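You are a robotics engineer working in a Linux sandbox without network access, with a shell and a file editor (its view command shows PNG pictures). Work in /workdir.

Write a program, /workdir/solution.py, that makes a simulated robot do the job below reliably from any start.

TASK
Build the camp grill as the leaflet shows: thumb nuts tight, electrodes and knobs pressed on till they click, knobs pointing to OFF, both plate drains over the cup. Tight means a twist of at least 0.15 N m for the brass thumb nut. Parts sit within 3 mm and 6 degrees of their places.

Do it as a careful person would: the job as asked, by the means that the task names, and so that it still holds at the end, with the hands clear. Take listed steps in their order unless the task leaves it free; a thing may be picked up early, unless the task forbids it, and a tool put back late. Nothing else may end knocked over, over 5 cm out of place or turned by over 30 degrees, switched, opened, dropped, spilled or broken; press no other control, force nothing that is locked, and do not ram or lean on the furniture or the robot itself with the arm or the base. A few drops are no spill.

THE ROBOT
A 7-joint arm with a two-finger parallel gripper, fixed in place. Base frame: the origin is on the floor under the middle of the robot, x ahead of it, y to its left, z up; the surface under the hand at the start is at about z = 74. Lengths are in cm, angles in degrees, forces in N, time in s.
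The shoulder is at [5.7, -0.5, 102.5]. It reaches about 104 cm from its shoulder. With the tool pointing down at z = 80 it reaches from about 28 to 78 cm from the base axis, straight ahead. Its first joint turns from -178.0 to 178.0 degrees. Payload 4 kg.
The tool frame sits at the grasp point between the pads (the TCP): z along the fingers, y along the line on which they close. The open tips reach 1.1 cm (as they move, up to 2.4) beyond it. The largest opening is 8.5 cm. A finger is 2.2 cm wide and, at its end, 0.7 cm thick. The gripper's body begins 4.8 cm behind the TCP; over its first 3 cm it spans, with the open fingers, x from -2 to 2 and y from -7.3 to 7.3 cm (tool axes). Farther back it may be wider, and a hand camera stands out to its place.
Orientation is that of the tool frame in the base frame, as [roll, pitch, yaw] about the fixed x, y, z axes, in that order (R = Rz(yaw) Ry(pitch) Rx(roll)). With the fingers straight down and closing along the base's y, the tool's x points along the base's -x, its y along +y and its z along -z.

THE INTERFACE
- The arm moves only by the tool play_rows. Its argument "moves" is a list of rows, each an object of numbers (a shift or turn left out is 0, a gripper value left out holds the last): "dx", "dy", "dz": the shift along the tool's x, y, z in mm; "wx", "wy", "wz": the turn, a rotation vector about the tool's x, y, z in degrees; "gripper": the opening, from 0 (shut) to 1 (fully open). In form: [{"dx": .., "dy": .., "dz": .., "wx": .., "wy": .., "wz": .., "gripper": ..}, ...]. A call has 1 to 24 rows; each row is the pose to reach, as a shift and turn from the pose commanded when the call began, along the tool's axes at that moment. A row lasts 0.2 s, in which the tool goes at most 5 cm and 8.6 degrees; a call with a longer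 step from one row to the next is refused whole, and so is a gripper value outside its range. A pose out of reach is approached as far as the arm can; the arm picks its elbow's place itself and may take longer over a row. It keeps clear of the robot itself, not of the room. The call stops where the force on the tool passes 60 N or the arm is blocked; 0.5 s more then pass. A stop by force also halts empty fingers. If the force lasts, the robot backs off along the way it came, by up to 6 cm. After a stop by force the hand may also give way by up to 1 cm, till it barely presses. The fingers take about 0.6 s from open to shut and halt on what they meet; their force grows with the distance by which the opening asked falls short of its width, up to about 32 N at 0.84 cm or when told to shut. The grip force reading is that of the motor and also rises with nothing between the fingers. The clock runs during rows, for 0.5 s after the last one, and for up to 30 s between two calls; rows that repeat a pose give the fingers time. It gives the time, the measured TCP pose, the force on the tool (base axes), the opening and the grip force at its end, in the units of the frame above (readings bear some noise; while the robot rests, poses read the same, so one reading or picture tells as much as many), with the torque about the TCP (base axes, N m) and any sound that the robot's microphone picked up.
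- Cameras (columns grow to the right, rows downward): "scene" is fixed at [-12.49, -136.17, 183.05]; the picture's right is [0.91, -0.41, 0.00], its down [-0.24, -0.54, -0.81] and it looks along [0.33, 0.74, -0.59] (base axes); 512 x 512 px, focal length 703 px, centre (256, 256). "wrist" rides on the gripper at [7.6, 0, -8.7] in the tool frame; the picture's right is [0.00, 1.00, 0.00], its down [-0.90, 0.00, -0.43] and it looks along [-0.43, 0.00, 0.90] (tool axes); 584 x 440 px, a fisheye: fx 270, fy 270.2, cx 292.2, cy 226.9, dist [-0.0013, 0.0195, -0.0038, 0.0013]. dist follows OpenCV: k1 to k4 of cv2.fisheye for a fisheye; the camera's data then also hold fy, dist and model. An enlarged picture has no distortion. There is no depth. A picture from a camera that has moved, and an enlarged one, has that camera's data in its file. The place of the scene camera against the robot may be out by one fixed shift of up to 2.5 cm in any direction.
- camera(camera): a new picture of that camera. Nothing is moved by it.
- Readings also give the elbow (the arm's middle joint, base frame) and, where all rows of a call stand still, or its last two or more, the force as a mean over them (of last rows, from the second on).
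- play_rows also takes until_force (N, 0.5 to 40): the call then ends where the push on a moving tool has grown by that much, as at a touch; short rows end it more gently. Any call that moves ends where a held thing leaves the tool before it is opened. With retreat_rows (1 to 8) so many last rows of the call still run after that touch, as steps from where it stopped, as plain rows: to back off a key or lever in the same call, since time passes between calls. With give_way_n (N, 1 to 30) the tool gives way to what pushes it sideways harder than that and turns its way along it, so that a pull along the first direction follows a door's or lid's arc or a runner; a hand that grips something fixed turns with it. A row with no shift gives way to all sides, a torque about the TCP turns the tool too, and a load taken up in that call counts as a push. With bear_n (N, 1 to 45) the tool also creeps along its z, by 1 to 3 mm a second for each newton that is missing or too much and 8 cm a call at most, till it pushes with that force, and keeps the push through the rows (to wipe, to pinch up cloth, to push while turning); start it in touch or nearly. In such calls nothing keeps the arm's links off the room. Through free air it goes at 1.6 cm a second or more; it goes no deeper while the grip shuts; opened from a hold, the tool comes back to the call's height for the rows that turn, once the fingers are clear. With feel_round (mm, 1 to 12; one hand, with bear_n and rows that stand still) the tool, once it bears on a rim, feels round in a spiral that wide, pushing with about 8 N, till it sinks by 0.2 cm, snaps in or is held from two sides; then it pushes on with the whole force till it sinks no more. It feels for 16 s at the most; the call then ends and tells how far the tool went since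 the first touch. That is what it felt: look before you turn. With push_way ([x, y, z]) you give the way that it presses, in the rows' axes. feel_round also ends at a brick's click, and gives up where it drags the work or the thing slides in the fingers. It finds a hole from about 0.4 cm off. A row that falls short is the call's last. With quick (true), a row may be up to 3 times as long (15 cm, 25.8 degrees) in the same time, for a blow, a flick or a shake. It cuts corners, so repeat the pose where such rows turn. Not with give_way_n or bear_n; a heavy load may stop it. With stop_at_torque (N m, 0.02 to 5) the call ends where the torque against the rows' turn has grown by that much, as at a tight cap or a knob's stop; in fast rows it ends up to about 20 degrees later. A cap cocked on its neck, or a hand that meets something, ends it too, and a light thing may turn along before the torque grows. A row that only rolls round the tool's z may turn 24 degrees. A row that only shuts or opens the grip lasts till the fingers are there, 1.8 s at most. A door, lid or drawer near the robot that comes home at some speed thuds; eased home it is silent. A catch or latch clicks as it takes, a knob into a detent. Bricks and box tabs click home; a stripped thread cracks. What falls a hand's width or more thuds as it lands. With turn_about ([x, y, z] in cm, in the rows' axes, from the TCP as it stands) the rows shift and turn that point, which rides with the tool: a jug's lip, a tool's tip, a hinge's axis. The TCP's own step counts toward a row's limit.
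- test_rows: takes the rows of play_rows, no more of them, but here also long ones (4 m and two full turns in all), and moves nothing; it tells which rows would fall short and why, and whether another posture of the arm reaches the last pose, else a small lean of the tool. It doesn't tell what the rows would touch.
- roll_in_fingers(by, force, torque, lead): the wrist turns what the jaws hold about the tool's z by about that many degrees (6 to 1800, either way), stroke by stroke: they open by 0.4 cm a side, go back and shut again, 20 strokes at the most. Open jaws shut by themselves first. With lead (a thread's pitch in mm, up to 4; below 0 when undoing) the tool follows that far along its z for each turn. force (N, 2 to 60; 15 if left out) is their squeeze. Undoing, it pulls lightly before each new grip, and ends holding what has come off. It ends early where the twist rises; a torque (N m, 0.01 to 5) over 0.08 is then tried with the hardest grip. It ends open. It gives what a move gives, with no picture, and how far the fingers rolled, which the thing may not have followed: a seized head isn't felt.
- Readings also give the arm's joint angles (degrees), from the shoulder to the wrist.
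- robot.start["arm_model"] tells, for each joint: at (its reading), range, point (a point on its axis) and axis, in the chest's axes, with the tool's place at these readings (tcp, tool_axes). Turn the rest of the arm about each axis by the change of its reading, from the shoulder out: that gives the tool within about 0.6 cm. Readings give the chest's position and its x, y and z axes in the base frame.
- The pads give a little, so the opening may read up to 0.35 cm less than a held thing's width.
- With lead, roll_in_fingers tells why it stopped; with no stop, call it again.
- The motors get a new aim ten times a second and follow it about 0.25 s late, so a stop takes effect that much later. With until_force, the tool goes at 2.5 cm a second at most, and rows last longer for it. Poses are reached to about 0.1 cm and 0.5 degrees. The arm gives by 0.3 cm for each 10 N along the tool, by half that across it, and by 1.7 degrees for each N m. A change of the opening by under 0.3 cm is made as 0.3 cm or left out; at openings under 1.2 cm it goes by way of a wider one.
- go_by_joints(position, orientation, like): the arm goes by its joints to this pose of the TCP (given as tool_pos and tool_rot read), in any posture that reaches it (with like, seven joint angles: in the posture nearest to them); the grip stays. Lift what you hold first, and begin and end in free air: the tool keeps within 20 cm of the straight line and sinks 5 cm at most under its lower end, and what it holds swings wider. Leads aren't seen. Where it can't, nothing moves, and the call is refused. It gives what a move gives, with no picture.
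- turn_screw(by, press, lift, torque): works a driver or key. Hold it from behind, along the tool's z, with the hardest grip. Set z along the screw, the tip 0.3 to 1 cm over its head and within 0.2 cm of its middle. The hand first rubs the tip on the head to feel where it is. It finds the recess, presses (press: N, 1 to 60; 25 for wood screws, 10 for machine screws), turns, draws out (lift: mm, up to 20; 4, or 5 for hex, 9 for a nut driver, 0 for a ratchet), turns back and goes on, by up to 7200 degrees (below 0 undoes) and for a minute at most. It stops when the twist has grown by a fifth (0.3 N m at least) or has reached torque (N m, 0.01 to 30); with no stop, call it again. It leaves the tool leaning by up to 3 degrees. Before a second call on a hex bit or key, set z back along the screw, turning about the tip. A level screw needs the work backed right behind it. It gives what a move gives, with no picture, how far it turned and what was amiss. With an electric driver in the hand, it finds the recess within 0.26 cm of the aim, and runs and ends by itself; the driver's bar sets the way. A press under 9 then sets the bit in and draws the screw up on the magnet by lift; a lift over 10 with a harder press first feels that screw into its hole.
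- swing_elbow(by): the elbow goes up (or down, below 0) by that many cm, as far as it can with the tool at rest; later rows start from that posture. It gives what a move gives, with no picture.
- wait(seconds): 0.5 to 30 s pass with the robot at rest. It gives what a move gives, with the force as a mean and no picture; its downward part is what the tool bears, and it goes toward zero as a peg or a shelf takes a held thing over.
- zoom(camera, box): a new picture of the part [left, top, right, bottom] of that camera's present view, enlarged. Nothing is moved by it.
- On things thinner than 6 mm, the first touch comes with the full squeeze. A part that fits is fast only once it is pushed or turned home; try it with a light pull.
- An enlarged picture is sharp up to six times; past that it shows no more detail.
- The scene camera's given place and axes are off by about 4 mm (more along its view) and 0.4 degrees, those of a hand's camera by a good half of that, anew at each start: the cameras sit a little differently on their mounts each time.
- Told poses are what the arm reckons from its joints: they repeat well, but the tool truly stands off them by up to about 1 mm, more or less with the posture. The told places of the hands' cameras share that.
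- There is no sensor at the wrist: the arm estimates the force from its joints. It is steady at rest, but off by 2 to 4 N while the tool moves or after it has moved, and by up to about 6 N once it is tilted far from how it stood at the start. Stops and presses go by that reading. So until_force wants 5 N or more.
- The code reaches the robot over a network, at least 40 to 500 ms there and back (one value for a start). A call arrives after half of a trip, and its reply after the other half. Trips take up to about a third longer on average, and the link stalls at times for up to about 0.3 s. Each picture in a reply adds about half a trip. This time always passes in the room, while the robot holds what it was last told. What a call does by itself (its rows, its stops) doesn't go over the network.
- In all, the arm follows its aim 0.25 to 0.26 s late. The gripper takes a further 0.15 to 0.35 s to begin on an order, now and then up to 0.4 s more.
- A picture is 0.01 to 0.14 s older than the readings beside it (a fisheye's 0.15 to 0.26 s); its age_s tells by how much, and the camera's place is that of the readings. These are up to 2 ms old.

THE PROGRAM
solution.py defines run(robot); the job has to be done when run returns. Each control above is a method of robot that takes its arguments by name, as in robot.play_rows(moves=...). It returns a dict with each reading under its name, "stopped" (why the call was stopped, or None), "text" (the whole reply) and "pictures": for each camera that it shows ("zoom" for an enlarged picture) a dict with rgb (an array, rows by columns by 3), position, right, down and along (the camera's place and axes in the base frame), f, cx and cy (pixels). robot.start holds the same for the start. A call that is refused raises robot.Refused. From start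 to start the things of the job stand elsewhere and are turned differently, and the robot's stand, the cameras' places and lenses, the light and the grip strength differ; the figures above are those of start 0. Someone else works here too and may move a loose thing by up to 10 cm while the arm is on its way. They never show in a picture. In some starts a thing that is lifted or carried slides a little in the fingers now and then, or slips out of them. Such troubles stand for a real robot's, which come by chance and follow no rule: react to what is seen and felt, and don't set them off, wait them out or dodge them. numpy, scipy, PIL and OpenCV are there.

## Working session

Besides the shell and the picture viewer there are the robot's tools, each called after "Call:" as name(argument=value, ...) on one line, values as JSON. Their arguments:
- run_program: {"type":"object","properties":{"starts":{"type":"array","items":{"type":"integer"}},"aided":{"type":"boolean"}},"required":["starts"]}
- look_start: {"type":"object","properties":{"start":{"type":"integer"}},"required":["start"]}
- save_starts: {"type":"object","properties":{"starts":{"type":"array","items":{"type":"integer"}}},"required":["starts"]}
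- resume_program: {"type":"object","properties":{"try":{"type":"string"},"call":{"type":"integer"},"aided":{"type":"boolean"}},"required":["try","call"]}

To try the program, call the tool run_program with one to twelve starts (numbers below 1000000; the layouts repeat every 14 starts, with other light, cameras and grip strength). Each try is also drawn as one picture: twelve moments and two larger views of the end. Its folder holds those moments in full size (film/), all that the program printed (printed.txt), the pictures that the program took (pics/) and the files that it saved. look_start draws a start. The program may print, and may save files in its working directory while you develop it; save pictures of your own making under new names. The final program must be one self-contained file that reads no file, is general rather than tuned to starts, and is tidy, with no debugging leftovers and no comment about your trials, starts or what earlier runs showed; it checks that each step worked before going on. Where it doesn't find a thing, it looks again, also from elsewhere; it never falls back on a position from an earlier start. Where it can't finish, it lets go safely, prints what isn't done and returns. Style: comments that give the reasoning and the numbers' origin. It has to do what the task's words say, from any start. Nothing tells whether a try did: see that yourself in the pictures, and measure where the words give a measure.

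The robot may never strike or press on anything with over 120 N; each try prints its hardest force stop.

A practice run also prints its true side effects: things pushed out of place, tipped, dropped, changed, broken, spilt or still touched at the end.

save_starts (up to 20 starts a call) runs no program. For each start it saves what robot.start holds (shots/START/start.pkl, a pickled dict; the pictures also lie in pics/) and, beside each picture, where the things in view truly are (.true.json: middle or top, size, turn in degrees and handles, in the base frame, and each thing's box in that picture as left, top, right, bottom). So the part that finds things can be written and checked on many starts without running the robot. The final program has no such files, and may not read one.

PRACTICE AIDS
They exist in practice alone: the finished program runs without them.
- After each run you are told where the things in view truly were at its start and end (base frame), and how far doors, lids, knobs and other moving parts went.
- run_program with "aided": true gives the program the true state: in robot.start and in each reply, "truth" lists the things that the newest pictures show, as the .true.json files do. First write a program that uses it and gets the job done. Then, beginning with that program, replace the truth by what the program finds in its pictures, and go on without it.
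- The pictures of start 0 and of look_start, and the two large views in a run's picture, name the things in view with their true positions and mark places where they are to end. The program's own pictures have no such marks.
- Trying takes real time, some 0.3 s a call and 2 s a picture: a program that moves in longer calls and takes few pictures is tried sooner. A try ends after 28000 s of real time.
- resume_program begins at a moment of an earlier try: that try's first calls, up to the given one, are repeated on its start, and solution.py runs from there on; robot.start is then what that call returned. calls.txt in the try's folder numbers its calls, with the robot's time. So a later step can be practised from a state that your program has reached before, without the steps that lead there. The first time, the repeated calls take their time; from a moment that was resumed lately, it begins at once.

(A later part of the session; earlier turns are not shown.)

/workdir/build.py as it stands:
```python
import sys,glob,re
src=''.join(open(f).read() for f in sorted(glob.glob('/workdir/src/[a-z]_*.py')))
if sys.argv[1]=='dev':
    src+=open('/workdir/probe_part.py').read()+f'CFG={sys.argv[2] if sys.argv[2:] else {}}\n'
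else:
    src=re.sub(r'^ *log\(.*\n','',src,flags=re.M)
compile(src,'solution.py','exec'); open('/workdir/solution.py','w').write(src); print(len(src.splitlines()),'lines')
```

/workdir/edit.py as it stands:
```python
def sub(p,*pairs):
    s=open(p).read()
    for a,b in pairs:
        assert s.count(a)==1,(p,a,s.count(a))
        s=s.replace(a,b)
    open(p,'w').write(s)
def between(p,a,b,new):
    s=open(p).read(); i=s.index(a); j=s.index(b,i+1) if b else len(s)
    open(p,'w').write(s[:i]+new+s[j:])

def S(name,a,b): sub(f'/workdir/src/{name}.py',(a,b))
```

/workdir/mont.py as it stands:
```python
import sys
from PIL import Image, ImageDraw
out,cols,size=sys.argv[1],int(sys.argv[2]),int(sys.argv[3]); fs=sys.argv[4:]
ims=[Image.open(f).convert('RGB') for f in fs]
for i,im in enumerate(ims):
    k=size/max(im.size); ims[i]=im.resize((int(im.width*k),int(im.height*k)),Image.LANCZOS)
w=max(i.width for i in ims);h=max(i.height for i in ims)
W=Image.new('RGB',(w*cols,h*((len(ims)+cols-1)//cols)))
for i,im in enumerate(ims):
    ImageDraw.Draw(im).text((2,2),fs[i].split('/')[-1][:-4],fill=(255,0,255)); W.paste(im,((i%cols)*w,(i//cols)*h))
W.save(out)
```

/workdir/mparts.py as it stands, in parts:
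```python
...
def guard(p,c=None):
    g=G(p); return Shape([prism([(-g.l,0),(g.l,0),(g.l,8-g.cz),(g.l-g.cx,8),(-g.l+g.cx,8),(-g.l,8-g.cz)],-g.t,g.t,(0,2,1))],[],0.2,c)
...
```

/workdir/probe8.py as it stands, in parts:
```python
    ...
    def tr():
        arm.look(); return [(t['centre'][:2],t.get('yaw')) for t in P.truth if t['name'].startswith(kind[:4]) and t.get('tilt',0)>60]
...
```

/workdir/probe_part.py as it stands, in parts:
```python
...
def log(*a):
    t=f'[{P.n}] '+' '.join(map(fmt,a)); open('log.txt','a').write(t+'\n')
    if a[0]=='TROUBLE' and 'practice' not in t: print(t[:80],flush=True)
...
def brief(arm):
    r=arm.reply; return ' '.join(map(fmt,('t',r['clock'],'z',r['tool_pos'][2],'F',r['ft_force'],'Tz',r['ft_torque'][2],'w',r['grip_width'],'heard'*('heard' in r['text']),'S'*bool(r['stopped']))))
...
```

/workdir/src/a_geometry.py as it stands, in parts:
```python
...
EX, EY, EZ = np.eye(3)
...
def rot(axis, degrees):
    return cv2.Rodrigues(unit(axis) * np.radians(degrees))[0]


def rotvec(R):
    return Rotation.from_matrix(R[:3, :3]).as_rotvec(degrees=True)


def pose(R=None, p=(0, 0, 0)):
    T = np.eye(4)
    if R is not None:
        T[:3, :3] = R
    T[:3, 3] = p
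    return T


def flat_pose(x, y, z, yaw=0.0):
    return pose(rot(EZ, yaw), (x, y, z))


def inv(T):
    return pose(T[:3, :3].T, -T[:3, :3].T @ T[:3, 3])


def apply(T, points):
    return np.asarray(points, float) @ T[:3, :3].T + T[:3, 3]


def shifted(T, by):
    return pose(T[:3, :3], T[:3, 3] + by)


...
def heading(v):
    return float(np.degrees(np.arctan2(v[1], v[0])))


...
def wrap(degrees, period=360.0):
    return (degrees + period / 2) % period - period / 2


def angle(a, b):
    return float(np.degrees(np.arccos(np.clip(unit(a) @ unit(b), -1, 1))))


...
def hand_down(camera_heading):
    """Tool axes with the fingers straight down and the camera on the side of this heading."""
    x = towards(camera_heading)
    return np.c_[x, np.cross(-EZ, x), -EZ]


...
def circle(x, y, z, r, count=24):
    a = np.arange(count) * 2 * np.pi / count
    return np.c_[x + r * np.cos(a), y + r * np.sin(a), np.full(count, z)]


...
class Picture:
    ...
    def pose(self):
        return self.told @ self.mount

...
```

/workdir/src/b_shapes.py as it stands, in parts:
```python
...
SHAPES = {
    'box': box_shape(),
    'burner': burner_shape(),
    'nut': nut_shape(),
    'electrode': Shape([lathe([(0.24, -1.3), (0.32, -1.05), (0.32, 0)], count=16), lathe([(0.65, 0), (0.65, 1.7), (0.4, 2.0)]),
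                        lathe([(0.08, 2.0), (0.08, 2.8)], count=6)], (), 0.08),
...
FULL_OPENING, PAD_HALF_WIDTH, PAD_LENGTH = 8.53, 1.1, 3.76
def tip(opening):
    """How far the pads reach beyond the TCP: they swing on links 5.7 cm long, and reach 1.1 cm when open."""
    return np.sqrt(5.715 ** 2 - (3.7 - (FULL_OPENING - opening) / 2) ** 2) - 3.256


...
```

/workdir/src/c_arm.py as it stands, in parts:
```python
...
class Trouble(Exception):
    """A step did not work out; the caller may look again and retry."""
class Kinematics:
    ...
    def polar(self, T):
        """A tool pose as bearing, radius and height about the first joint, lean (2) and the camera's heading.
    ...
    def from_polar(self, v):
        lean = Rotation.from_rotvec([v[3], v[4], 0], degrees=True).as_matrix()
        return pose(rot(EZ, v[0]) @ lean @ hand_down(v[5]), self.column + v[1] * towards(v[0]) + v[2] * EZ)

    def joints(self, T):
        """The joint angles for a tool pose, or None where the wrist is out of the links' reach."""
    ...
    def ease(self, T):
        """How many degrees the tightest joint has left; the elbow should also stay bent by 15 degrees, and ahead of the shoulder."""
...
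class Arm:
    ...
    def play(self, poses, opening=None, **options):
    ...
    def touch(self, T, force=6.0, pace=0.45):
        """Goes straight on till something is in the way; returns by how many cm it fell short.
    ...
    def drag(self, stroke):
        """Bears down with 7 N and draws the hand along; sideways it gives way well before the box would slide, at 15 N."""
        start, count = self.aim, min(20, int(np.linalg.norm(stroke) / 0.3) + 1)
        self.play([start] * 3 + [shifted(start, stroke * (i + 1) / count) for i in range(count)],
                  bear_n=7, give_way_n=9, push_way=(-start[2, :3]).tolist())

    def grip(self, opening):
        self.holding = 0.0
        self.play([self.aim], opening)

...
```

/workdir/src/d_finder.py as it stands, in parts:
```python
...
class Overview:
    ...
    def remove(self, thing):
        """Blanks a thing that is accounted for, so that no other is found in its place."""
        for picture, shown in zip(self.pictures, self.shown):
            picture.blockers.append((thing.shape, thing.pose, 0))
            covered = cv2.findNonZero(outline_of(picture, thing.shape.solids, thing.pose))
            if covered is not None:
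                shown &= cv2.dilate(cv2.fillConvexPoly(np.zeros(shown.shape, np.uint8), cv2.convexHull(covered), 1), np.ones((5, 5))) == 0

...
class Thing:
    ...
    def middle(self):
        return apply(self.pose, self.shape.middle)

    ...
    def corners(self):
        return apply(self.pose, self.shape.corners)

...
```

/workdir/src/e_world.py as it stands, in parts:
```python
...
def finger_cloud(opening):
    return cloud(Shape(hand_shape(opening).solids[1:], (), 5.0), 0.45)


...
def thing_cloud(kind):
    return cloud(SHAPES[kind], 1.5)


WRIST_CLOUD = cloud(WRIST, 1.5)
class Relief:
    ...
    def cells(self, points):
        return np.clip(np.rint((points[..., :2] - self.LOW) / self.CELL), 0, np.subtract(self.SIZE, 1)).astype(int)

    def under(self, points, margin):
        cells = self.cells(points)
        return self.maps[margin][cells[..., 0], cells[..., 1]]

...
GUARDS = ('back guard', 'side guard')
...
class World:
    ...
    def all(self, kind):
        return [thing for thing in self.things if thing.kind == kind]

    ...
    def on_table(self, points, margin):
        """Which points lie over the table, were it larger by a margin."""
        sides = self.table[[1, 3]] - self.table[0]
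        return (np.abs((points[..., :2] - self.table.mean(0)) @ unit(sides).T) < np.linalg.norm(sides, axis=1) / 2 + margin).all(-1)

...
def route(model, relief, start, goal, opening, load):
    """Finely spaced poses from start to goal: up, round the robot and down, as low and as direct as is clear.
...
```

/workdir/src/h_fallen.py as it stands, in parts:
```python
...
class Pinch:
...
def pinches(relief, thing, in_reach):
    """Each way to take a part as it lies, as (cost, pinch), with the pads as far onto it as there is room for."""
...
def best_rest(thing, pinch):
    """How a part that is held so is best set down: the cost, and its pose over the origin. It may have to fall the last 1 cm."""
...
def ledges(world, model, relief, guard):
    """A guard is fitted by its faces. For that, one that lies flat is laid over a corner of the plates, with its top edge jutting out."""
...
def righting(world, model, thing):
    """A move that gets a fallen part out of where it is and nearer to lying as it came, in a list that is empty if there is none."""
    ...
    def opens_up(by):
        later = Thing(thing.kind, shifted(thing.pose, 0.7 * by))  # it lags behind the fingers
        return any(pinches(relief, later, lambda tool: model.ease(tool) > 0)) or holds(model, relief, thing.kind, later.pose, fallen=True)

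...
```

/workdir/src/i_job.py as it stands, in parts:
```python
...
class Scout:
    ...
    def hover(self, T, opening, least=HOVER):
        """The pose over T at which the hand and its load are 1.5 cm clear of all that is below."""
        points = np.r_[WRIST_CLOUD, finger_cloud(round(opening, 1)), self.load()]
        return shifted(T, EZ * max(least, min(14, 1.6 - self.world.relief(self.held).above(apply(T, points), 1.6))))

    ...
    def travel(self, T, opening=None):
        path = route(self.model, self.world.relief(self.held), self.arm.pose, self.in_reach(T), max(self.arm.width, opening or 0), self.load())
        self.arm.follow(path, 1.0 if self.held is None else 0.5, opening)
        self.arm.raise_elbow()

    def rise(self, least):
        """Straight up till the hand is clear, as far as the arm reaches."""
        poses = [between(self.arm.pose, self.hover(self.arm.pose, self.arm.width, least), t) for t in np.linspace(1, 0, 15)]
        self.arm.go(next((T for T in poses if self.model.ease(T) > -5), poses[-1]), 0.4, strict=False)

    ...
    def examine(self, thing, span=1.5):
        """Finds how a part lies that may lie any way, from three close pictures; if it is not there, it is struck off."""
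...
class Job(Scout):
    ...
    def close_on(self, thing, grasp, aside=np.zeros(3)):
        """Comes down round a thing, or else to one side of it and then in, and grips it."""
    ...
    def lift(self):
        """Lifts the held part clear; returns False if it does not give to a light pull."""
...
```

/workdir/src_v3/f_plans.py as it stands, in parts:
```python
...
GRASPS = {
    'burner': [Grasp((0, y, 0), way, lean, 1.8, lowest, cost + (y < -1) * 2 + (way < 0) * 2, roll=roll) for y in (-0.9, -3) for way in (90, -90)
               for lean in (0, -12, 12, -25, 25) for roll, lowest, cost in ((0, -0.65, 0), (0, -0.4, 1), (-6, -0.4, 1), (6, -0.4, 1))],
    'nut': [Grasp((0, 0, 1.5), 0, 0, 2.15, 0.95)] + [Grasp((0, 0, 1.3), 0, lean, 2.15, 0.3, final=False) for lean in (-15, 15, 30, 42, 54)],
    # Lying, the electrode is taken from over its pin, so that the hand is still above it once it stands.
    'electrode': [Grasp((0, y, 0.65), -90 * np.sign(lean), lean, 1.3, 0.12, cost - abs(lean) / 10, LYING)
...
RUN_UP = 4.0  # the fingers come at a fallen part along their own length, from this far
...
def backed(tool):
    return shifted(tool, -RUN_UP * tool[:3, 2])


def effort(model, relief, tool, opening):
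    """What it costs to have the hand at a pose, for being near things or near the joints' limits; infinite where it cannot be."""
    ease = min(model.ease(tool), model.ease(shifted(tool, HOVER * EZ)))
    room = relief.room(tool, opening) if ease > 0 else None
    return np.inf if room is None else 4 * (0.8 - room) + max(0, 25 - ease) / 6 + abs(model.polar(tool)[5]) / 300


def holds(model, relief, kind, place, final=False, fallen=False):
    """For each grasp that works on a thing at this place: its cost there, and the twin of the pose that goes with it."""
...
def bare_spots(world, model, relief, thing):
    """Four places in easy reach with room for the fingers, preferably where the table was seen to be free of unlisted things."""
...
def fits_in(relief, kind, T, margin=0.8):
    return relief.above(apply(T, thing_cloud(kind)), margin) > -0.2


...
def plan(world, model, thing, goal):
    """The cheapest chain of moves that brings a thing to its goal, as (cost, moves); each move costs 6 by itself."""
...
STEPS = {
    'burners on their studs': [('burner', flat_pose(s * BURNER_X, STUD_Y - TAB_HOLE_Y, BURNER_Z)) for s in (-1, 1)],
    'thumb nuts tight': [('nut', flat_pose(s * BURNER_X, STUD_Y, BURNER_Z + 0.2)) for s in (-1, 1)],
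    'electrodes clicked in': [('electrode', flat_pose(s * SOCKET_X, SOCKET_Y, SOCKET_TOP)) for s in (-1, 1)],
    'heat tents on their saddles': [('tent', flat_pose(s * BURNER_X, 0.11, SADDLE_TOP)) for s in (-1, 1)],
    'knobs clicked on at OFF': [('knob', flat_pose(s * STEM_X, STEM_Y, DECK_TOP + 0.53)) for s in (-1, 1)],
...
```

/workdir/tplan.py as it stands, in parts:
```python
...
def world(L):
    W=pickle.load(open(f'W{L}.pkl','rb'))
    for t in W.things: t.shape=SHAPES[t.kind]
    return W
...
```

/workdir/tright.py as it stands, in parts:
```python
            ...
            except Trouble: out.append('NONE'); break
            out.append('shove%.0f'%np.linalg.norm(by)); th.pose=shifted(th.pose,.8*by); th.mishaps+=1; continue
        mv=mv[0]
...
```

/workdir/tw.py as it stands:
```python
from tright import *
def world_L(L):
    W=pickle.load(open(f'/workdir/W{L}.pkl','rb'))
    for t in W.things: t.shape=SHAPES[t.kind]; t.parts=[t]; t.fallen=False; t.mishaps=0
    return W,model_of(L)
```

```bash
cd /workdir && cp -r src src_v4 && cat > /tmp/e1.py <<'EOF'
from edit import *
S('h_fallen',"""    **{kind: [((x, 0, 4), EZ, 8.0, abs(x)) for x in (0, -1.5, 1.5, -3, 3)] for kind in GUARDS},
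""","")
between('src/h_fallen.py','def ledges(','def righting(','')
S('h_fallen',"""    if thing.kind in GUARDS:
        options = [(cost + more, pinch, [T]) for more, T in ledges(world, model, relief, thing) for cost, pinch in taken[:12]]
    else:
        spots = [flat_pose(*spot, yaw) for spot in bare_spots(world, model, relief, thing) for yaw in range(0, 360, 30)]
        options = [(cost + more, pinch, [spot @ T for spot in spots]) for cost, pinch in taken for more, T in [best_rest(thing, pinch)]]
""","""    spots = [flat_pose(*spot, yaw) for spot in bare_spots(world, model, relief, thing) for yaw in range(0, 360, 30)]
    options = [(cost + more, pinch, [spot @ T for spot in spots]) for cost, pinch in taken for more, T in [best_rest(thing, pinch)]]
""")
S('h_fallen',"nexts = [] if thing.kind in GUARDS or best_rest","nexts = [] if best_rest")
S('h_fallen','''def shove(world''','''# A guard that lies flat gives the fingers no hold till its top edge juts out over the table's: by 2.6 cm, of which the pads take 2.
# Two fingertips far apart slide it there. They press 1.2 cm behind its middle, and can turn it by 10 degrees in each 2.5 cm.
FLAT = pose(rot(EX, 90), (0, 4, 0.15))  # the middle over the origin, the top edge toward -y
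PRESSES = [pose(hand_down(way), (0, 1.2, 0.3 + tip(FULL_OPENING))) for way in (90, -90)]
TOW_ORIGIN, TOW_STEP, TOW_SIZE = np.array([-60, 1.4, 0]), np.array([2.5, 2.5, 10]), (49, 26, 36)


def laid_flat(world, guard):
    """The pose under a guard's middle that goes with FLAT."""
    return flat_pose(*guard.middle[:2], world.level, heading(guard.pose[:3, 2]) + 90)


def tow_costs(world, model, relief, kind, places):
    """What it costs to slide a guard through each of these places; all is allowed at some price, since it has to start where it lies."""
    def spread(points):
        return points @ places[:, :3, :3].transpose(0, 2, 1) + places[:, None, :3, 3]

    def hits(points, margin):
        return (relief.under(points, margin) > points[..., 2]).mean(1)

    sheet, middles = spread(apply(FLAT, thing_cloud(kind)[::3]) + 0.2 * EZ), places[:, :3, 3]
    hand = np.r_[finger_cloud(FULL_OPENING)[::60], WRIST_CLOUD[::20]]
    cramped = np.min([hits(spread(apply(press, hand)), 1.6) for press in PRESSES], axis=0) > 0
    reach = np.linalg.norm(middles - model.column - world.level * EZ, axis=1)
    # Where no plain wood was seen, there may be a low stand that is not on the maps.
    unsure = KDTree(world.bare[world.plain]).query(middles)[0].clip(1.5, 7)
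    return 0.4 * unsure + 20 * hits(sheet, 1.6) + 300 * hits(sheet, 0.0) + 30 * cramped + 10 * (abs(reach - 49) - 20).clip(0) + \\
        6 * ~world.on_table(middles, -6)


def tow(world, model, guard, goal):
    """The hand's poses for the next stretch of a flat guard's cheapest way to the table's edge; none if it cannot be slid so."""
    relief, start = world.relief(guard), laid_flat(world, guard)
    if guard.corners[:, 2].max() > world.level + 2.2:
        return []
    nodes = np.indices(TOW_SIZE).reshape(3, -1).T
    places = np.array([world.edge @ flat_pose(x, y, 0, turn) for x, y, turn in TOW_ORIGIN + TOW_STEP * nodes])
    costs = np.concatenate([tow_costs(world, model, relief, guard.kind, some) for some in np.array_split(places, 20)])
    steps = np.array([step for step in itertools.product((-1, 0, 1), repeat=3) if any(step[:2])])
    onto = np.array([np.ravel_multi_index((nodes + step).T, TOW_SIZE, ('clip', 'clip', 'wrap')) for step in steps]).T
    weights = costs[onto] * np.linalg.norm(steps * (1, 1, 0.7), axis=1)
    first = np.linalg.norm((places - start)[:, :2], axis=(1, 2)).argmin()
    totals, before = dijkstra(csr_matrix((weights.ravel(), onto.ravel(), len(steps) * np.arange(len(nodes) + 1))), True, first, True)
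    there, ends = holds(model, relief, guard.kind, goal, True), []
    for i in np.flatnonzero((nodes[:, 1] == 0) & (abs(wrap(10 * nodes[:, 2])) <= 10)):
        here = holds(model, relief, guard.kind, places[i] @ FLAT, fallen=True)
        ends += [(totals[i] + 4 * (here[k][0] + there[k][0]), i) for k in here if k in there]
    way = [min(ends)[1]] if ends else []
    while way and first not in (way[0], before[way[0]]):
        way.insert(0, before[way[0]])
    # The last few steps are a stretch of their own, so that the guard is seen once more before it gets to the edge.
    way = [start, *places[way if len(way) < 5 else way[:-3][:9]]]
    stretches = [list(itertools.takewhile(lambda T: np.isfinite(effort(model, relief, T, FULL_OPENING)), (T @ press for T in way))) for press in PRESSES]
    stretch = max(stretches, key=len)
    return stretch if len(stretch) > 1 else []


def shove(world''')
S('h_fallen','''        return any(pinches(relief, later, lambda tool: model.ease(tool) > 0)) or holds(model, relief, thing.kind, later.pose, fallen=True)
''','''        if thing.kind in GUARDS and tow_costs(world, model, relief, thing.kind, laid_flat(world, later)[None])[0] < 10:
            return True
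        return any(pinches(relief, later, lambda tool: model.ease(tool) > 0)) or holds(model, relief, thing.kind, later.pose, fallen=True)
''')
S('a_geometry','from scipy.spatial import ConvexHull\n','from scipy.sparse import csr_matrix\nfrom scipy.sparse.csgraph import dijkstra\nfrom scipy.spatial import ConvexHull, KDTree\n')
S('i_job',"""        # A heavy plate needs the whole height of its wall, and a guard's edge is only 3 mm high: there the pads go on till they touch.
        deeper, way = 0.5 * ('plate' in thing.kind or grasp.width > 7), unit""","""        # A heavy plate needs the whole height of its wall in the grip: there the pads go on till they touch.
        deeper, way = 0.5 * ('plate' in thing.kind), unit""")
S('i_job',"(1, 0, grasp.width < 7)","(1, 0, 1)")
EOF
PYTHONPATH=. python3 /tmp/e1.py && cat > ttow.py <<'EOF'
from tw import *
import sys
def scene_L(L):
    W,m=world_L(L)
    W.things=[t for t in W.things if t.kind in ('box','leaflet','rack','block','cradle')]
    for k,T in STEPS['plates draining over the cup']+STEPS['knobs clicked on at OFF']:
        t=Thing(k,W.box.pose@T); t.placed=True; W.things.append(t)
    return W,m
if __name__=='__main__':
  for L in map(int,sys.argv[1:]):
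    W,m=scene_L(L); rel=W.relief()
    out=[]
    for kind,T in STEPS['wind guards in their clips']:
        there=holds(m,rel,kind,W.box.pose@T,True); s=''
        for x in np.arange(-60,61,2.5):
            h=holds(m,rel,kind,W.edge@flat_pose(x,1.4,0)@FLAT,fallen=True); c=[h[k][0]+there[k][0] for k in h if k in there]
            s+=str(min(9,int(min(c)/1.5))) if c else '-' if h else '.'
        out.append(s)
    print(L,(inv(W.edge)@np.r_[m.column,1])[:2].round(),*out,sep='\n   ')
EOF
python3 ttow.py 0 1 2 3 4 5 6 7 8 9 10 11 12 13
```

```text
0
   [  5. -16.]
   8666655555555669.....................955444455577
   8666555555555669.....................955444455588
   966666665555566-.....................-55444456689
1
   [ -1. -28.]
   996665555666.....................6665555555566699
   996666665666.....................6665555666666699
   997777777777.....................7777777777777799
2
   [ 10. -21.]
   887655555555555669.....................6665555558
   886555555555555669.....................6665555558
   99655555555555566-.....................6665555558
3
   [ 25. -16.]
   .....8888666655555555669.........................
   .....8888666555555555669.........................
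   .....999966666666555566-.........................
4
   [ 15. -16.]
   .7777555444444444559......................6655567
   .7777554444444444559......................6655567
   .888855555554444455-......................6655588
5
   [ -1. -28.]
   996666555777.....................7775555555666699
   997666666766.....................6666666666667799
   999999999999.....................9999999999999999
6
   [ -5. -26.]
   986555555666.....................5554455556666669
   995555555666.....................5554455555556669
   995555555666.....................5554455555566669
7
   [ -0. -21.]
   85555555555669....................966655555555588
   8555555555566-....................-66655555555588
   9555555555566-....................-66655555555599
8
   [  0. -21.]
   85555555555666.....................96655555555588
   85555555555666.....................-6655555555588
   85555555555666.....................-6655555555588
9
   [  5. -26.]
   9966666555555666.....................555444445669
   9966655555555666.....................555444445558
   9966655555555666.....................555444445559
10
   [  5. -16.]
   8666655555555669.....................966555555577
   866655555555566-.....................-66555555588
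   866655555555566-.....................-66555555588
11
   [ 20. -21.]
   ..98887555555555555666-.....................6.5..
   ..988887666666666666669.....................6.6..
   ..988886666666666666669.....................6.6..
12
   [ 25. -16.]
   .....8888666655555555669.........................
   .....8888666555555555669.........................
   .....999966666665555566-.........................
13
   [-11. -28.]
   9.555666.....................66655555566666666699
   9.777766.....................66666777777777777899
   9.776766.....................66666667777777777899
```

```bash
cd /workdir && cat > /tmp/e2.py <<'EOF'
from edit import *
between('src/c_arm.py','    def drag(','    def grip(','''    def drag(self, path):
        """Bears down with 7 N and draws the hand along a level path; sideways it gives way well before the box would slide, at 15 N."""
        path, places = [shifted(T, (self.aim - path[0])[:3, 3]) for T in path], np.linspace(0, len(path) - 1.001, 21)
        self.play(path[:1] * 2 + [between(*path[int(x):int(x) + 2], x % 1) for x in places],
                  bear_n=7, give_way_n=9, push_way=(-self.aim[2, :3]).tolist())

''')
between('src/i_job.py','    def take_fallen(','    def lift(','''    def draw(self, thing, path, opening, share):
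        """Presses on a thing and draws it along by about a share of the hand's way; returns how far it may then be from its pose."""
        arm = self.arm
        self.travel(self.hover(path[0], opening, 4), opening)
        arm.touch(shifted(path[0], -EZ), 6, 0.3)
        start = arm.pose
        arm.drag(path)
        log('drawn', opening, self.model.polar(path[0]), (path[-1] - path[0])[:3, 3], rotvec(path[-1] @ inv(path[0])), 'got', (arm.pose - start)[:3, 3], rotvec(arm.pose @ inv(start)), brief(arm))
        thing.pose, thing.mishaps = between(thing.pose, arm.pose @ inv(start) @ thing.pose, share), thing.mishaps + 1
        self.rise(4)
        return 1.5 + (1.05 - share) * np.linalg.norm((arm.pose - start)[:2, 3])

    def take_fallen(self, thing, goal):
        """Picks up a part that may lie any way; one that the hand cannot get round is first drawn into the open."""
        world, span = self.world, 1.5
        for _ in range(9 if thing.kind in GUARDS else 4):
            self.examine(thing, span)
            moves = plan(world, self.model, thing, goal)[1] or righting(world, self.model, thing)
            if moves:
                self.move, thing.pose = moves[0], moves[0].start
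                T = thing.pose @ self.move.grasp.pose
                log('take fallen', thing.kind, type(self.move.grasp).__name__, self.move.grasp.width, self.model.polar(T), '->', self.model.polar(self.move.end @ self.move.grasp.pose), 'tilt', angle(self.move.end[:3, 2], EZ))
                return self.close_on(thing, self.move.grasp, -RUN_UP * T[:3, 2])
            path = tow(world, self.model, thing, goal)
            span = self.draw(thing, path, FULL_OPENING, 1.0) if path else self.draw(thing, shove(world, self.model, thing), 0.0, 0.5)
        raise Trouble(f'the hand cannot get at the {thing.kind}')

''')
S('h_fallen',"    if guard.corners[:, 2].max() > world.level + 2.2:","    if guard.kind not in GUARDS or guard.corners[:, 2].max() > world.level + 2.2:")
S('h_fallen','''"""For a part that the hand cannot get round: where to press on it with shut fingertips, and the stroke that draws it into the open."""''',
 '''"""For a part that the hand cannot get round: the first and last pose of a stroke with shut fingertips that draws it into the open."""''')
S('h_fallen',"""    return next((stroke for stroke in strokes if opens_up(stroke[1])), strokes[-1])""","""    T, by = next((stroke for stroke in strokes if opens_up(stroke[1])), strokes[-1])
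    return [T, shifted(T, by)]""")
EOF
PYTHONPATH=. python3 /tmp/e2.py && cat > ttow2.py <<'EOF'
from ttow import *
import time
def draw_map(W,m,paths,name):
    rel=W.relief(); h=rel.maps[0.0]-W.level
    im=np.zeros(h.shape+(3,),np.uint8)+60; im[h<-1]=20; im[h>.1]=(60,140,60)
    for p,pl in zip(W.bare,W.plain):
        if pl: cv2.circle(im,tuple(int(x) for x in rel.cells(p)[::-1]),2,(120,120,120),-1)
    for kind,ps,col in paths:
        for T in ps:
            c=apply(T,SHAPES[kind].corners); cv2.polylines(im,[cv2.convexHull(np.int32(rel.cells(c)[:,::-1]))],True,col,2)
    im=im[250:850,200:1000][::-1,::-1]; cv2.imwrite(name,im)
rng=np.random.default_rng(int(sys.argv[1]))
for L in map(int,sys.argv[2:]):
    W,m=scene_L(L); paths=[]
    for trial in range(3):
        kind,T=STEPS['wind guards in their clips'][trial]; goal=W.box.pose@T; rel=W.relief()
        src=W.all('rack')[0].middle
        for _ in range(999):
            p=src+(goal[:3,3]-src)*rng.random()+rng.normal(size=3)*6; P=flat_pose(*p[:2],W.level,rng.random()*360)@FLAT
            if fits_in(rel,kind,shifted(P,.1*EZ),0.0): break
        g=Thing(kind,P); g.fallen=True; W.things.append(g); out=['r%.0f'%np.linalg.norm((g.middle-m.column)[:2])]; t0=time.time(); ps=[P]
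        for k in range(9):
            c,mv=plan(W,m,g,goal)
            if mv:
                tool=mv[0].start@mv[0].grasp.pose; out.append('PLAN %.0f g%d %s J%s'%(c,GRASPS[kind].index(mv[0].grasp),m.polar(tool).round(),m.joints(tool).round()))
                try:
                    load=apply(inv(mv[0].grasp.pose),thing_cloud(kind)); rl=W.relief(g)
                    a=m.from_polar([m.polar(tool)[0]*.8,45,90,0,0,0]); route(m,rl,a,shifted(backed(tool),7*EZ),2.2,np.zeros((0,3)))
                    route(m,rl,shifted(tool,3*EZ),shifted(mv[0].end@mv[0].grasp.pose,7*EZ),.3,load)
                except Trouble as e: out.append('NOROUTE')
                break
            path=tow(W,m,g,goal); share=1; nm='tow%d'%len(path)
            if not path:
                try: path=shove(W,m,g); nm='shove%.0f'%np.linalg.norm((path[1]-path[0])[:3,3])
                except Trouble: out.append('NONE'); break
            ps+=[T@inv(path[0])@g.pose for T in path[2::2]]
            g.pose=path[-1]@inv(path[0])@g.pose; g.mishaps+=1; ps.append(g.pose); out.append(nm)
        print(L,kind[:4],*out,'%.0fs'%(time.time()-t0)); W.things.remove(g); paths.append((kind,ps,[(0,0,255),(0,255,255),(255,128,0)][trial]))
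    draw_map(W,m,paths,f'pics/tow{L}.png')
EOF
python3 ttow2.py 0 0 1 2 3 4 5 6 & python3 ttow2.py 0 7 8 9 10 11 12 13; wait
```

```text
7 back r54 tow10 tow5 PLAN 14 g0 [ 63.  40.  74. -86. -26.  17.] J[107.  86.   0.  93.  63.  91. -89.] 3s
7 side r63 tow10 tow5 PLAN 14 g0 [ 63.  39.  74. -80. -41.  27.] J[111.  87.   0. 103.  70.  87. -99.] 3s
7 side r49 tow10 tow8 tow4 PLAN 15 g0 [ 73.  60.  74. -86. -27.  17.] J[103.  92.   0.  56.  79.  97. -59.] 4s
8 back r61 tow10 tow5 tow4 PLAN 14 g0 [ 67.  46.  74. -83. -35.  23.] J[107.  86.   0.  89.  73.  91. -86.] 4s
8 side r63 tow10 tow10 tow5 PLAN 14 g0 [ 67.  46.  74. -83. -35.  23.] J[107.  86.   0.  89.  73.  91. -86.] 4s
8 side r60 tow10 tow10 tow4 PLAN 14 g0 [ 67.  46.  74. -83. -35.  23.] J[107.  86.   0.  89.  73.  91. -86.] 4s
9 back r63 tow10 tow3 tow4 PLAN 15 g2 [ 63.  51.  74. -84. -33.  22.] J[100.  87.   0.  81.  76.  93. -78.] 4s
9 side r52 tow10 tow5 tow4 PLAN 14 g2 [ 63.  51.  74. -84. -33.  22.] J[100.  87.   0.  81.  76.  93. -78.] 4s
9 side r62 tow9 tow4 PLAN 14 g2 [ 63.  51.  74. -84. -33.  22.] J[100.  87.   0.  81.  76.  93. -78.] 3s
10 back r47 tow10 tow10 tow4 tow4 PLAN 15 g1 [ 77.  56.  74. -86. -28.  18.] J[109.  90.   0.  66.  77.  96. -67.] 6s
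10 side r68 tow10 tow10 tow3 tow4 PLAN 15 g0 [ 76.  56.  74. -83. -36.  23.] J[110.  88.   0.  73.  81.  93. -72.] 6s
10 side r54 tow10 tow7 tow4 PLAN 15 g0 [ 76.  56.  74. -83. -36.  23.] J[110.  88.   0.  73.  81.  93. -72.] 4s
11 back r61 tow10 tow5 tow4 PLAN 14 g0 [ 69.  51.  74. -84. -32.  21.] J[105.  87.   0.  79.  75.  93. -77.] 5s
11 side r70 tow8 tow4 PLAN 15 g1 [ 70.  53.  74. -82. -38.  25.] J[106.  87.   0.  81.  80.  92. -78.] 3s
11 side r83 shove12 tow10 tow3 tow4 PLAN 15 g2 [ 68.  47.  74. -86. -27.  17.] J[106.  87.   0.  83.  69.  94. -80.] 7s
12 back r66 tow9 tow4 PLAN 15 g1 [ 76.  51.  74. -85. -30.  19.] J[111.  87.   0.  77.  74.  94. -75.] 3s
12 side r60 tow5 tow4 PLAN 14 g0 [ 75.  51.  74. -82. -38.  25.] J[112.  86.   0.  84.  79.  92. -80.] 3s
12 side r61 tow5 tow4 PLAN 15 g0 [ 75.  51.  74. -82. -38.  25.] J[112.  86.   0.  84.  79.  92. -80.] 3s
13 back r62 tow10 tow5 PLAN 14 g0 [103.  47.  74. -84. -33.  22.] J[142.  86.   0.  87.  73.  92. -83.] 3s
13 side r66 tow10 tow5 PLAN 15 g2 [103.  47.  74. -81. -40.  26.] J[143.  86.   0.  92.  76.  90. -88.] 3s
13 side r51 tow10 tow8 tow4 PLAN 15 g2 [103.  47.  74. -81. -40.  26.] J[143.  86.   0.  92.  76.  90. -88.] 4s
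0 back r58 tow9 tow4 PLAN 14 g1 [ 73.  44.  74. -84. -33.  22.] J[115.  86.   0.  92.  70.  91. -88.] 3s
0 side r50 tow6 tow4 PLAN 14 g0 [ 70.  37.  74. -84. -31.  20.] J[117.  86.   0.  99.  63.  88. -94.] 3s
0 side r49 tow10 tow5 PLAN 14 g0 [ 69.  36.  74. -88. -18.  12.] J[114.  86.   0.  93.  56.  90. -89.] 3s
1 back r53 tow10 tow8 tow4 PLAN 15 g2 [111.  60.  74. -85. -29.  19.] J[142.  92.   0.  58.  80.  96. -60.] 4s
1 side r70 tow10 tow4 tow4 PLAN 15 g2 [102.  45.  74. -80. -42.  28.] J[144.  86.   0.  96.  76.  89. -92.] 4s
1 side r54 tow7 tow4 PLAN 16 g0 [102.  45.  74. -83. -36.  23.] J[143.  86.   0.  91.  72.  91. -88.] 3s
2 back r64 tow10 tow5 tow4 PLAN 14 g0 [ 70.  53.  74. -85. -30.  20.] J[105.  88.   0.  75.  76.  94. -73.] 4s
2 side r65 tow10 tow5 PLAN 14 g0 [ 70.  53.  74. -85. -30.  20.] J[105.  88.   0.  75.  76.  94. -73.] 3s
2 side r43 shove3 tow10 tow8 tow4 PLAN 14 g0 [ 71.  55.  74. -85. -29.  19.] J[104.  89.   0.  69.  77.  95. -68.] 7s
3 back r77 shove12 tow10 tow3 tow4 PLAN 14 g1 [ 74.  46.  74. -84. -32.  21.] J[114.  86.   0.  88.  71.  92. -84.] 7s
3 side r65 tow8 tow4 PLAN 14 g0 [ 74.  48.  74. -81. -39.  26.] J[113.  86.   0.  89.  77.  91. -85.] 3s
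3 side r65 tow10 tow3 tow4 PLAN 15 g0 [ 74.  48.  74. -81. -39.  26.] J[113.  86.   0.  89.  77.  91. -85.] 4s
4 back r60 tow10 tow8 tow4 PLAN 13 g0 [ 76.  54.  74. -87. -22.  14.] J[109.  90.   0.  65.  73.  98. -66.] 4s
4 side r62 tow10 tow3 tow4 PLAN 13 g0 [ 76.  54.  74. -87. -22.  14.] J[109.  90.   0.  65.  73.  98. -66.] 4s
4 side r79 shove12 shove12 shove8 tow10 tow7 tow4 PLAN 14 g0 [ 77.  56.  74. -88. -21.  13.] J[108.  92.   0.  59.  74.  99. -62.] 12s
5 back r68 tow10 tow6 tow4 PLAN 14 g0 [101.  45.  74. -82. -36.  24.] J[142.  86.   0.  92.  73.  91. -88.] 4s
5 side r38 tow10 tow4 PLAN 15 g0 [101.  45.  74. -82. -36.  24.] J[142.  86.   0.  92.  73.  91. -88.] 3s
5 side r59 tow8 tow4 PLAN 20 g2 [103.  47.  74. -81. -40.  27.] J[144.  86.   0.  92.  76.  90. -88.] 3s
6 back r52 tow8 tow4 PLAN 14 g0 [ 55.  41.  74. -82. -37.  25.] J[101.  86.   0.  98.  69.  88. -94.] 3s
6 side r43 tow10 tow5 tow4 PLAN 14 g0 [ 57.  43.  74. -83. -35.  23.] J[100.  86.   0.  94.  70.  90. -90.] 4s
6 side r68 tow10 tow6 tow4 PLAN 14 g0 [ 55.  41.  74. -82. -37.  25.] J[101.  86.   0.  98.  69.  88. -94.] 4s
```

```bash
cd /workdir && python3 mont.py pics/towm.png 3 520 pics/tow1.png pics/tow2.png pics/tow4.png pics/tow7.png pics/tow10.png pics/tow13.png; python3 build.py dev "{'*':('9','9')}"
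```

```text
2587 lines
```

View /workdir/pics/towm.png

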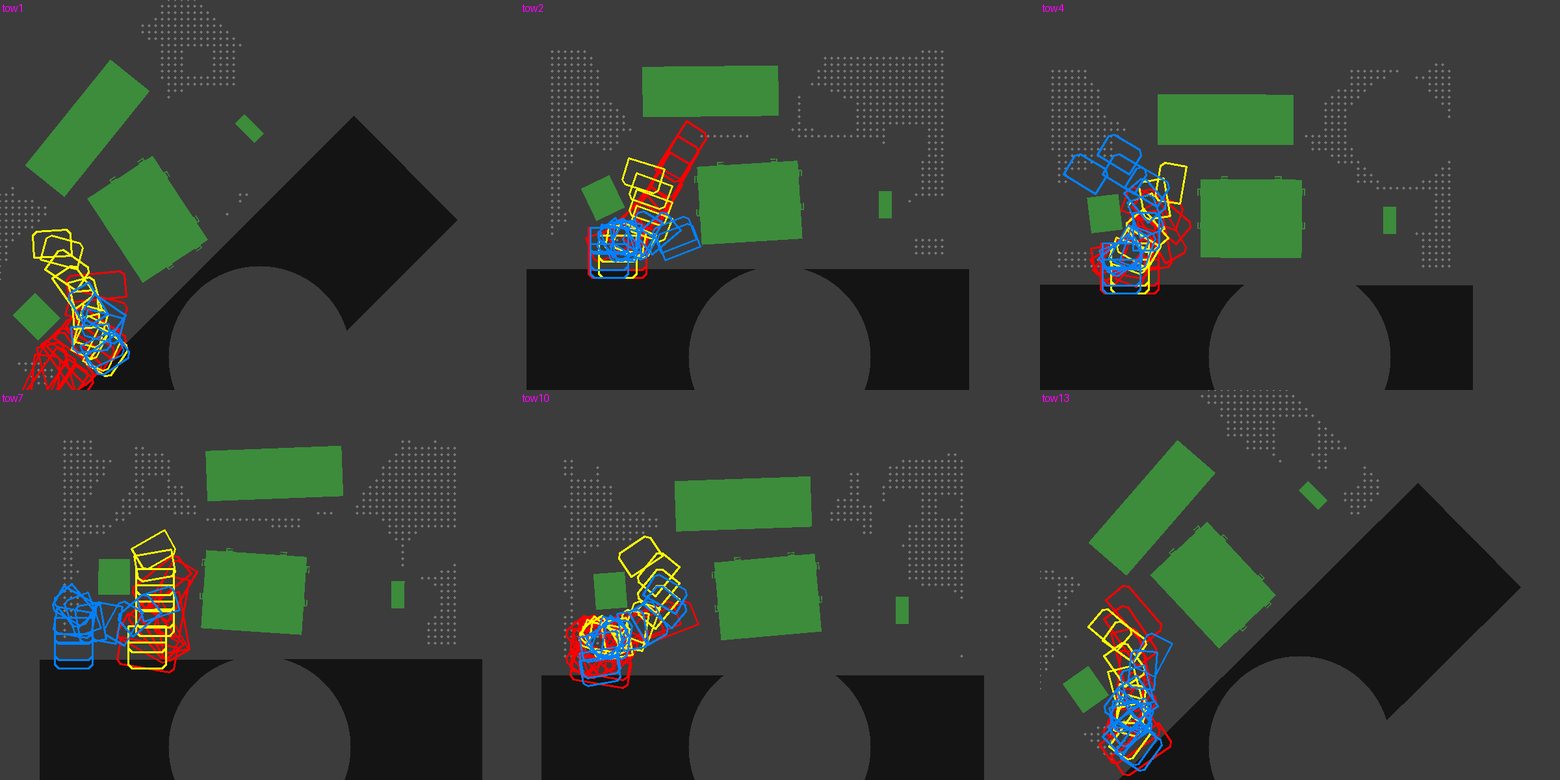

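```bash
cd /workdir && cat > /tmp/t.py <<'EOF'
from tw import *
import json
for L in range(14):
    W,m=world_L(L); tr=json.load(open(f'shots/{L}/pics/000_scene.true.json')); tr=tr if isinstance(tr,list) else tr.get('things') or tr
    E=inv(W.edge); o=[]
    for t in tr:
        p=apply(E,np.array(t.get('centre') or t.get('top')))
        if p[0]<0: o.append('%s(%.0f %.0f)'%(t['name'][:9],p[0],p[1]))
    print(L,*o)
EOF
PYTHONPATH=. python3 /tmp/t.py
```

```text
Traceback (most recent call last):
  File "/tmp/t.py", line 1, in <module>
    from tw import *
  File "/workdir/tw.py", line 1, in <module>
    from tright import *
  File "/workdir/tright.py", line 1, in <module>
    from tsearch import *
  File "/workdir/tsearch.py", line 1, in <module>
    from drops import *
  File "/workdir/drops.py", line 1, in <module>
    from dev import *
  File "/workdir/dev.py", line 3, in <module>
    for _f in sorted(glob.glob('/workdir/src/[a-y]_*.py')): exec(compile(open(_f).read(),_f,'exec'))
                                                            ~~~~^^^^^^^^^^^^^^^^^^^^^^^^^^^^^^^^^^^^
  File "/workdir/src/a_geometry.py", line 5, in <module>
    import cv2
ModuleNotFoundError: No module named 'cv2'
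```

```bash
cd /workdir && PYTHONPATH=.:$PYTHONPATH python3 /tmp/t.py
```

```text
0 burner tu(-2 4) flat cook(-28 33) burner tu(-29 16) side wind(-50 27) side wind(-47 26) back wind(-44 25) drip cup(-50 8)
1 burner tu(-26 8) flat cook(-28 31) burner tu(-25 13) side wind(-48 26) side wind(-45 26) back wind(-41 26) drip cup(-44 12)
2 burner tu(-28 5) flat cook(-27 27) burner tu(-27 10) side wind(-48 21) side wind(-45 22) back wind(-41 24) drip cup(-52 7)
3 burner tu(-29 12) flat cook(-28 34) burner tu(-1 3) side wind(-54 16) side wind(-50 15) back wind(-47 14) drip cup(-38 4)
4 green fir(-0 21) burner tu(-26 7) flat cook(-30 31) burner tu(-26 12) side wind(-49 21) side wind(-45 22) back wind(-42 22) drip cup(-56 20)
5 green fir(-1 27) burner tu(-25 6) flat cook(-28 30) burner tu(-25 10) side wind(-51 30) side wind(-47 29) back wind(-44 28) drip cup(-49 11)
6 burner tu(-19 40) flat cook(-24 27) burner tu(-25 13) side wind(-43 28) side wind(-40 27) back wind(-36 27) drip cup(-50 13)
7 green fir(-2 21) burner tu(-12 4) flat cook(-30 30) burner tu(-52 9) side wind(-49 26) side wind(-45 26) back wind(-42 26) drip cup(-40 9)
8 burner tu(-30 20) flat cook(-28 34) burner tu(-31 12) side wind(-48 26) side wind(-45 26) back wind(-41 26) drip cup(-57 27)
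9 burner tu(-28 9) flat cook(-25 32) burner tu(-26 14) side wind(-53 24) side wind(-50 25) back wind(-46 26) drip cup(-51 6)
10 burner tu(-7 6) flat cook(-29 29) burner tu(-25 12) side wind(-50 26) side wind(-47 26) back wind(-44 26) drip cup(-41 9)
11 green fir(-3 27) flat cook(-26 26) burner tu(-27 10) side wind(-47 17) side wind(-44 17) back wind(-40 18) drip cup(-52 31)
12 burner tu(-26 7) flat cook(-29 28) burner tu(-3 3) side wind(-51 29) side wind(-48 28) back wind(-45 27) drip cup(-41 11)
13 burner tu(-29 19) flat cook(-28 35) burner tu(-15 20) side wind(-53 27) side wind(-49 27) back wind(-46 26) drip cup(-39 6)
```

```bash
cd /workdir && cat tfind.py | head -30
```

```text
from dev import *
import time,dev
SC=[]
dev.log=lambda *a:SC.append(f'{a[1][:3]} {a[4]:.2f}' if a[0]=='found' else 'CR '+str([(x[0].round(0).tolist(),round(x[1],2)) for x in a[1]]))
N={'box':'green fire box','flat plate':'flat','ribbed plate':'ribbed','tent':'tent','knob':'knob','burner':'burner','cup':'cup','side guard':'side wind','back guard':'back wind','nut':'nut','electrode':'electrode'}
PER={'tent':180,'cup':180,'side guard':180,'back guard':180,'nut':60}
for L in map(int,sys.argv[1:]):
    pics,start=survey(L); t0=time.time(); cal=pickle.load(open('cal14.pkl','rb'))[L]; SC.clear()
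    for p in pics: p.mount=cal[1]
    wood=wood_colour(pics); O=Overview(pics,(-40,-100),(120,110),cal[0][2,3],wood)
    s=recognise(O,'box',1)[0][0]
    W=World(Thing('box',cal[0]),wood,O); W.take_stock(O); print(L,f'box {s:.2f}',*SC,end=' ')
    for th in W.things:
        tr=[t for t in start['truth'] if N.get(th.kind,'zz') in t['name']]
        if not tr: continue
        k=th.kind
        t=min(tr,key=lambda t:np.linalg.norm(th.pose[:2,3]-t['centre'][:2])); d=np.linalg.norm(th.pose[:2,3]-t['centre'][:2])
        y=heading(th.pose[:3,2 if k=='electrode' else 0]); dy=wrap(y+180*(k=='electrode')-t['yaw'],PER.get(th.kind,360))
        if (d>.7 or abs(dy)>12) and not (k=='knob' and d>3): print(f'[{th.kind} {d:.1f} {dy:.0f}]',end='')
    print([k for k in KIT if W.lacks(k)],round(time.time()-t0,1))
    e=W.edge; c=W.table; print("   edge %.2f yaw %.2f"%((e[:2,3]-(5.7,0))@e[:2,1],heading(e[:3,1])),np.sort(np.linalg.norm(c[[1,3]]-c[0],axis=1)).round(1))
    for t in W.things: t.shape=None
    pickle.dump(W,open(f'W{L}.pkl','wb'))
```

Call:
run_program(starts=[16,25], aided=true)

```text
start 16: the program ran to its end; ended at 742 s after 318 calls; force stops 0; side effects: cg burner block tipped; cg burner block on the floor; cg burner0 on the floor; cg burner1 on the floor; picture: runs/033_start16/film.png
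truly, at the start (base frame, cm): green fire box middle [48.1, 9.2, 77.7], turned -87.0 degrees; burner tube middle [32.4, 37.8, 75.5], turned 172.0 degrees; heat tent middle [33.8, -17.6, 75.1], turned -120.0 degrees; flat cooking plate middle [53.7, 36.7, 75.3], turned -93.0 degrees; burner tube middle [37.4, 37.1, 75.5], turned 172.0 degrees; heat tent middle [36.6, -30.8, 75.1], turned -179.0 degrees; ribbed cooking plate middle [52.7, -20.1, 75.3], turned -94.0 degrees; side wind guard middle [47.5, 57.6, 78.6], turned 25.0 degrees; side wind guard middle [49.0, 54.5, 78.6], turned 25.0 degrees; back wind guard middle [50.5, 51.3, 78.6], turned 25.0 degrees; drip cup middle [34.0, 62.1, 75.8], turned 105.0 degrees; brass thumb nut middle [74.5, -16.5, 75.0], turned -91.0 degrees; spark electrode middle [77.7, -11.1, 74.6], turned 10.0 degrees; grey gas knob middle [56.5, -35.8, 75.4], turned -132.0 degrees; brass thumb nut middle [66.0, -38.3, 75.0], turned -32.0 degrees; spark electrode middle [29.4, -33.1, 74.6], turned 81.0 degrees
truly, at the end (base frame, cm): green fire box middle [48.1, 9.2, 77.7], turned -87.0 degrees; burner tube middle [7.3, 34.9, 0.9], turned 136.0 degrees; heat tent middle [33.8, -17.6, 75.1], turned -120.0 degrees; flat cooking plate middle [27.6, 49.2, 74.8], turned -124.0 degrees; burner tube middle [-19.4, 95.2, 0.9], turned -153.0 degrees; heat tent middle [36.6, -30.8, 75.1], turned -179.0 degrees; ribbed cooking plate middle [52.7, -20.1, 75.3], turned -94.0 degrees; side wind guard middle [27.6, 51.5, 74.7], turned -37.0 degrees; side wind guard middle [49.0, 59.5, 78.6], turned -2.0 degrees; back wind guard middle [59.8, 10.0, 82.0], turned 93.0 degrees; drip cup middle [34.0, 62.1, 75.8], turned 105.0 degrees; brass thumb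 nut middle [74.5, -16.5, 75.0], turned -91.0 degrees; spark electrode middle [77.7, -11.1, 74.6], turned 10.0 degrees; grey gas knob middle [53.9, -36.4, 75.4], turned 177.0 degrees; brass thumb nut middle [67.9, -41.0, 75.0], turned -22.0 degrees; grey gas knob middle [41.4, -41.0, 75.4], turned -15.0 degrees
[299] TROUBLE the hand cannot get at the side guard t 709.00 z 79.81 F (0.10 0.2
[307] TROUBLE the hand cannot get at the side guard t 717.90 z 87.53 F (0.20 0.8
[315] TROUBLE the hand cannot get at the side guard t 731.50 z 87.45 F (0.70 0.5
GAVE UP wind guards in their clips the hand cannot get at the side guard
calls 318 real 1207 cpu 162

start 25: the program ran to its end; ended at 275 s after 113 calls; force stops 0; side effects: none; picture: runs/033_start25/film.png
truly, at the start (base frame, cm): green fire box middle [54.1, 22.8, 77.7], turned -179.0 degrees; burner tube middle [33.4, 14.8, 74.9], turned 4.0 degrees; heat tent middle [35.3, 1.0, 75.1], turned -84.0 degrees; flat cooking plate middle [53.2, 46.6, 75.3], turned 85.0 degrees; burner tube middle [37.3, 47.4, 75.5], turned -173.0 degrees; heat tent middle [42.2, -33.5, 75.1], turned 68.0 degrees; ribbed cooking plate middle [54.0, -10.4, 75.3], turned -87.0 degrees; side wind guard middle [44.0, 67.1, 78.6], turned 11.0 degrees; side wind guard middle [44.6, 63.7, 78.6], turned 11.0 degrees; back wind guard middle [45.3, 60.2, 78.6], turned 11.0 degrees; drip cup middle [58.6, 72.6, 75.8], turned 79.0 degrees; brass thumb nut middle [55.7, 5.3, 75.0], turned 149.0 degrees; spark electrode middle [63.3, -32.1, 74.6], turned 134.0 degrees; grey gas knob middle [35.5, -11.3, 75.4], turned -130.0 degrees; brass thumb nut middle [36.9, -19.9, 75.0], turned -43.0 degrees; spark electrode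 middle [67.8, 1.0, 74.6], turned 144.0 degrees
truly, at the end (base frame, cm): green fire box middle [54.1, 22.8, 77.7], turned -179.0 degrees; burner tube middle [33.4, 14.8, 74.9], turned 4.0 degrees; heat tent middle [35.3, 1.0, 75.1], turned -84.0 degrees; flat cooking plate middle [53.2, 46.6, 75.3], turned 85.0 degrees; burner tube middle [37.3, 47.4, 75.5], turned -173.0 degrees; heat tent middle [42.2, -33.5, 75.1], turned 68.0 degrees; ribbed cooking plate middle [54.0, -10.4, 75.3], turned -87.0 degrees; side wind guard middle [44.0, 67.1, 78.6], turned 11.0 degrees; side wind guard middle [44.7, 63.6, 78.6], turned 11.0 degrees; back wind guard middle [53.0, 43.6, 77.1], turned -77.0 degrees; drip cup middle [58.6, 72.6, 75.8], turned 79.0 degrees; brass thumb nut middle [55.7, 5.3, 75.0], turned 149.0 degrees; spark electrode middle [63.3, -32.1, 74.6], turned 134.0 degrees; grey gas knob middle [35.5, -11.3, 75.4], turned -130.0 degrees; brass thumb nut middle [36.9, -19.9, 75.0], turned -43.0 degrees; spark electrode middle [67.8, 1.0, 74.6], turned 144.0 degrees
[94] TROUBLE the hand cannot get at the back guard t 230.40 z 94.97 F (0.50 1.20
[102] TROUBLE the hand cannot get at the back guard t 247.50 z 92.25 F (0.80 1.4
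[110] TROUBLE the hand cannot get at the back guard t 263.30 z 92.26 F (1.00 0.6
GAVE UP wind guards in their clips the hand cannot get at the back guard
calls 113 real 400 cpu 64
```

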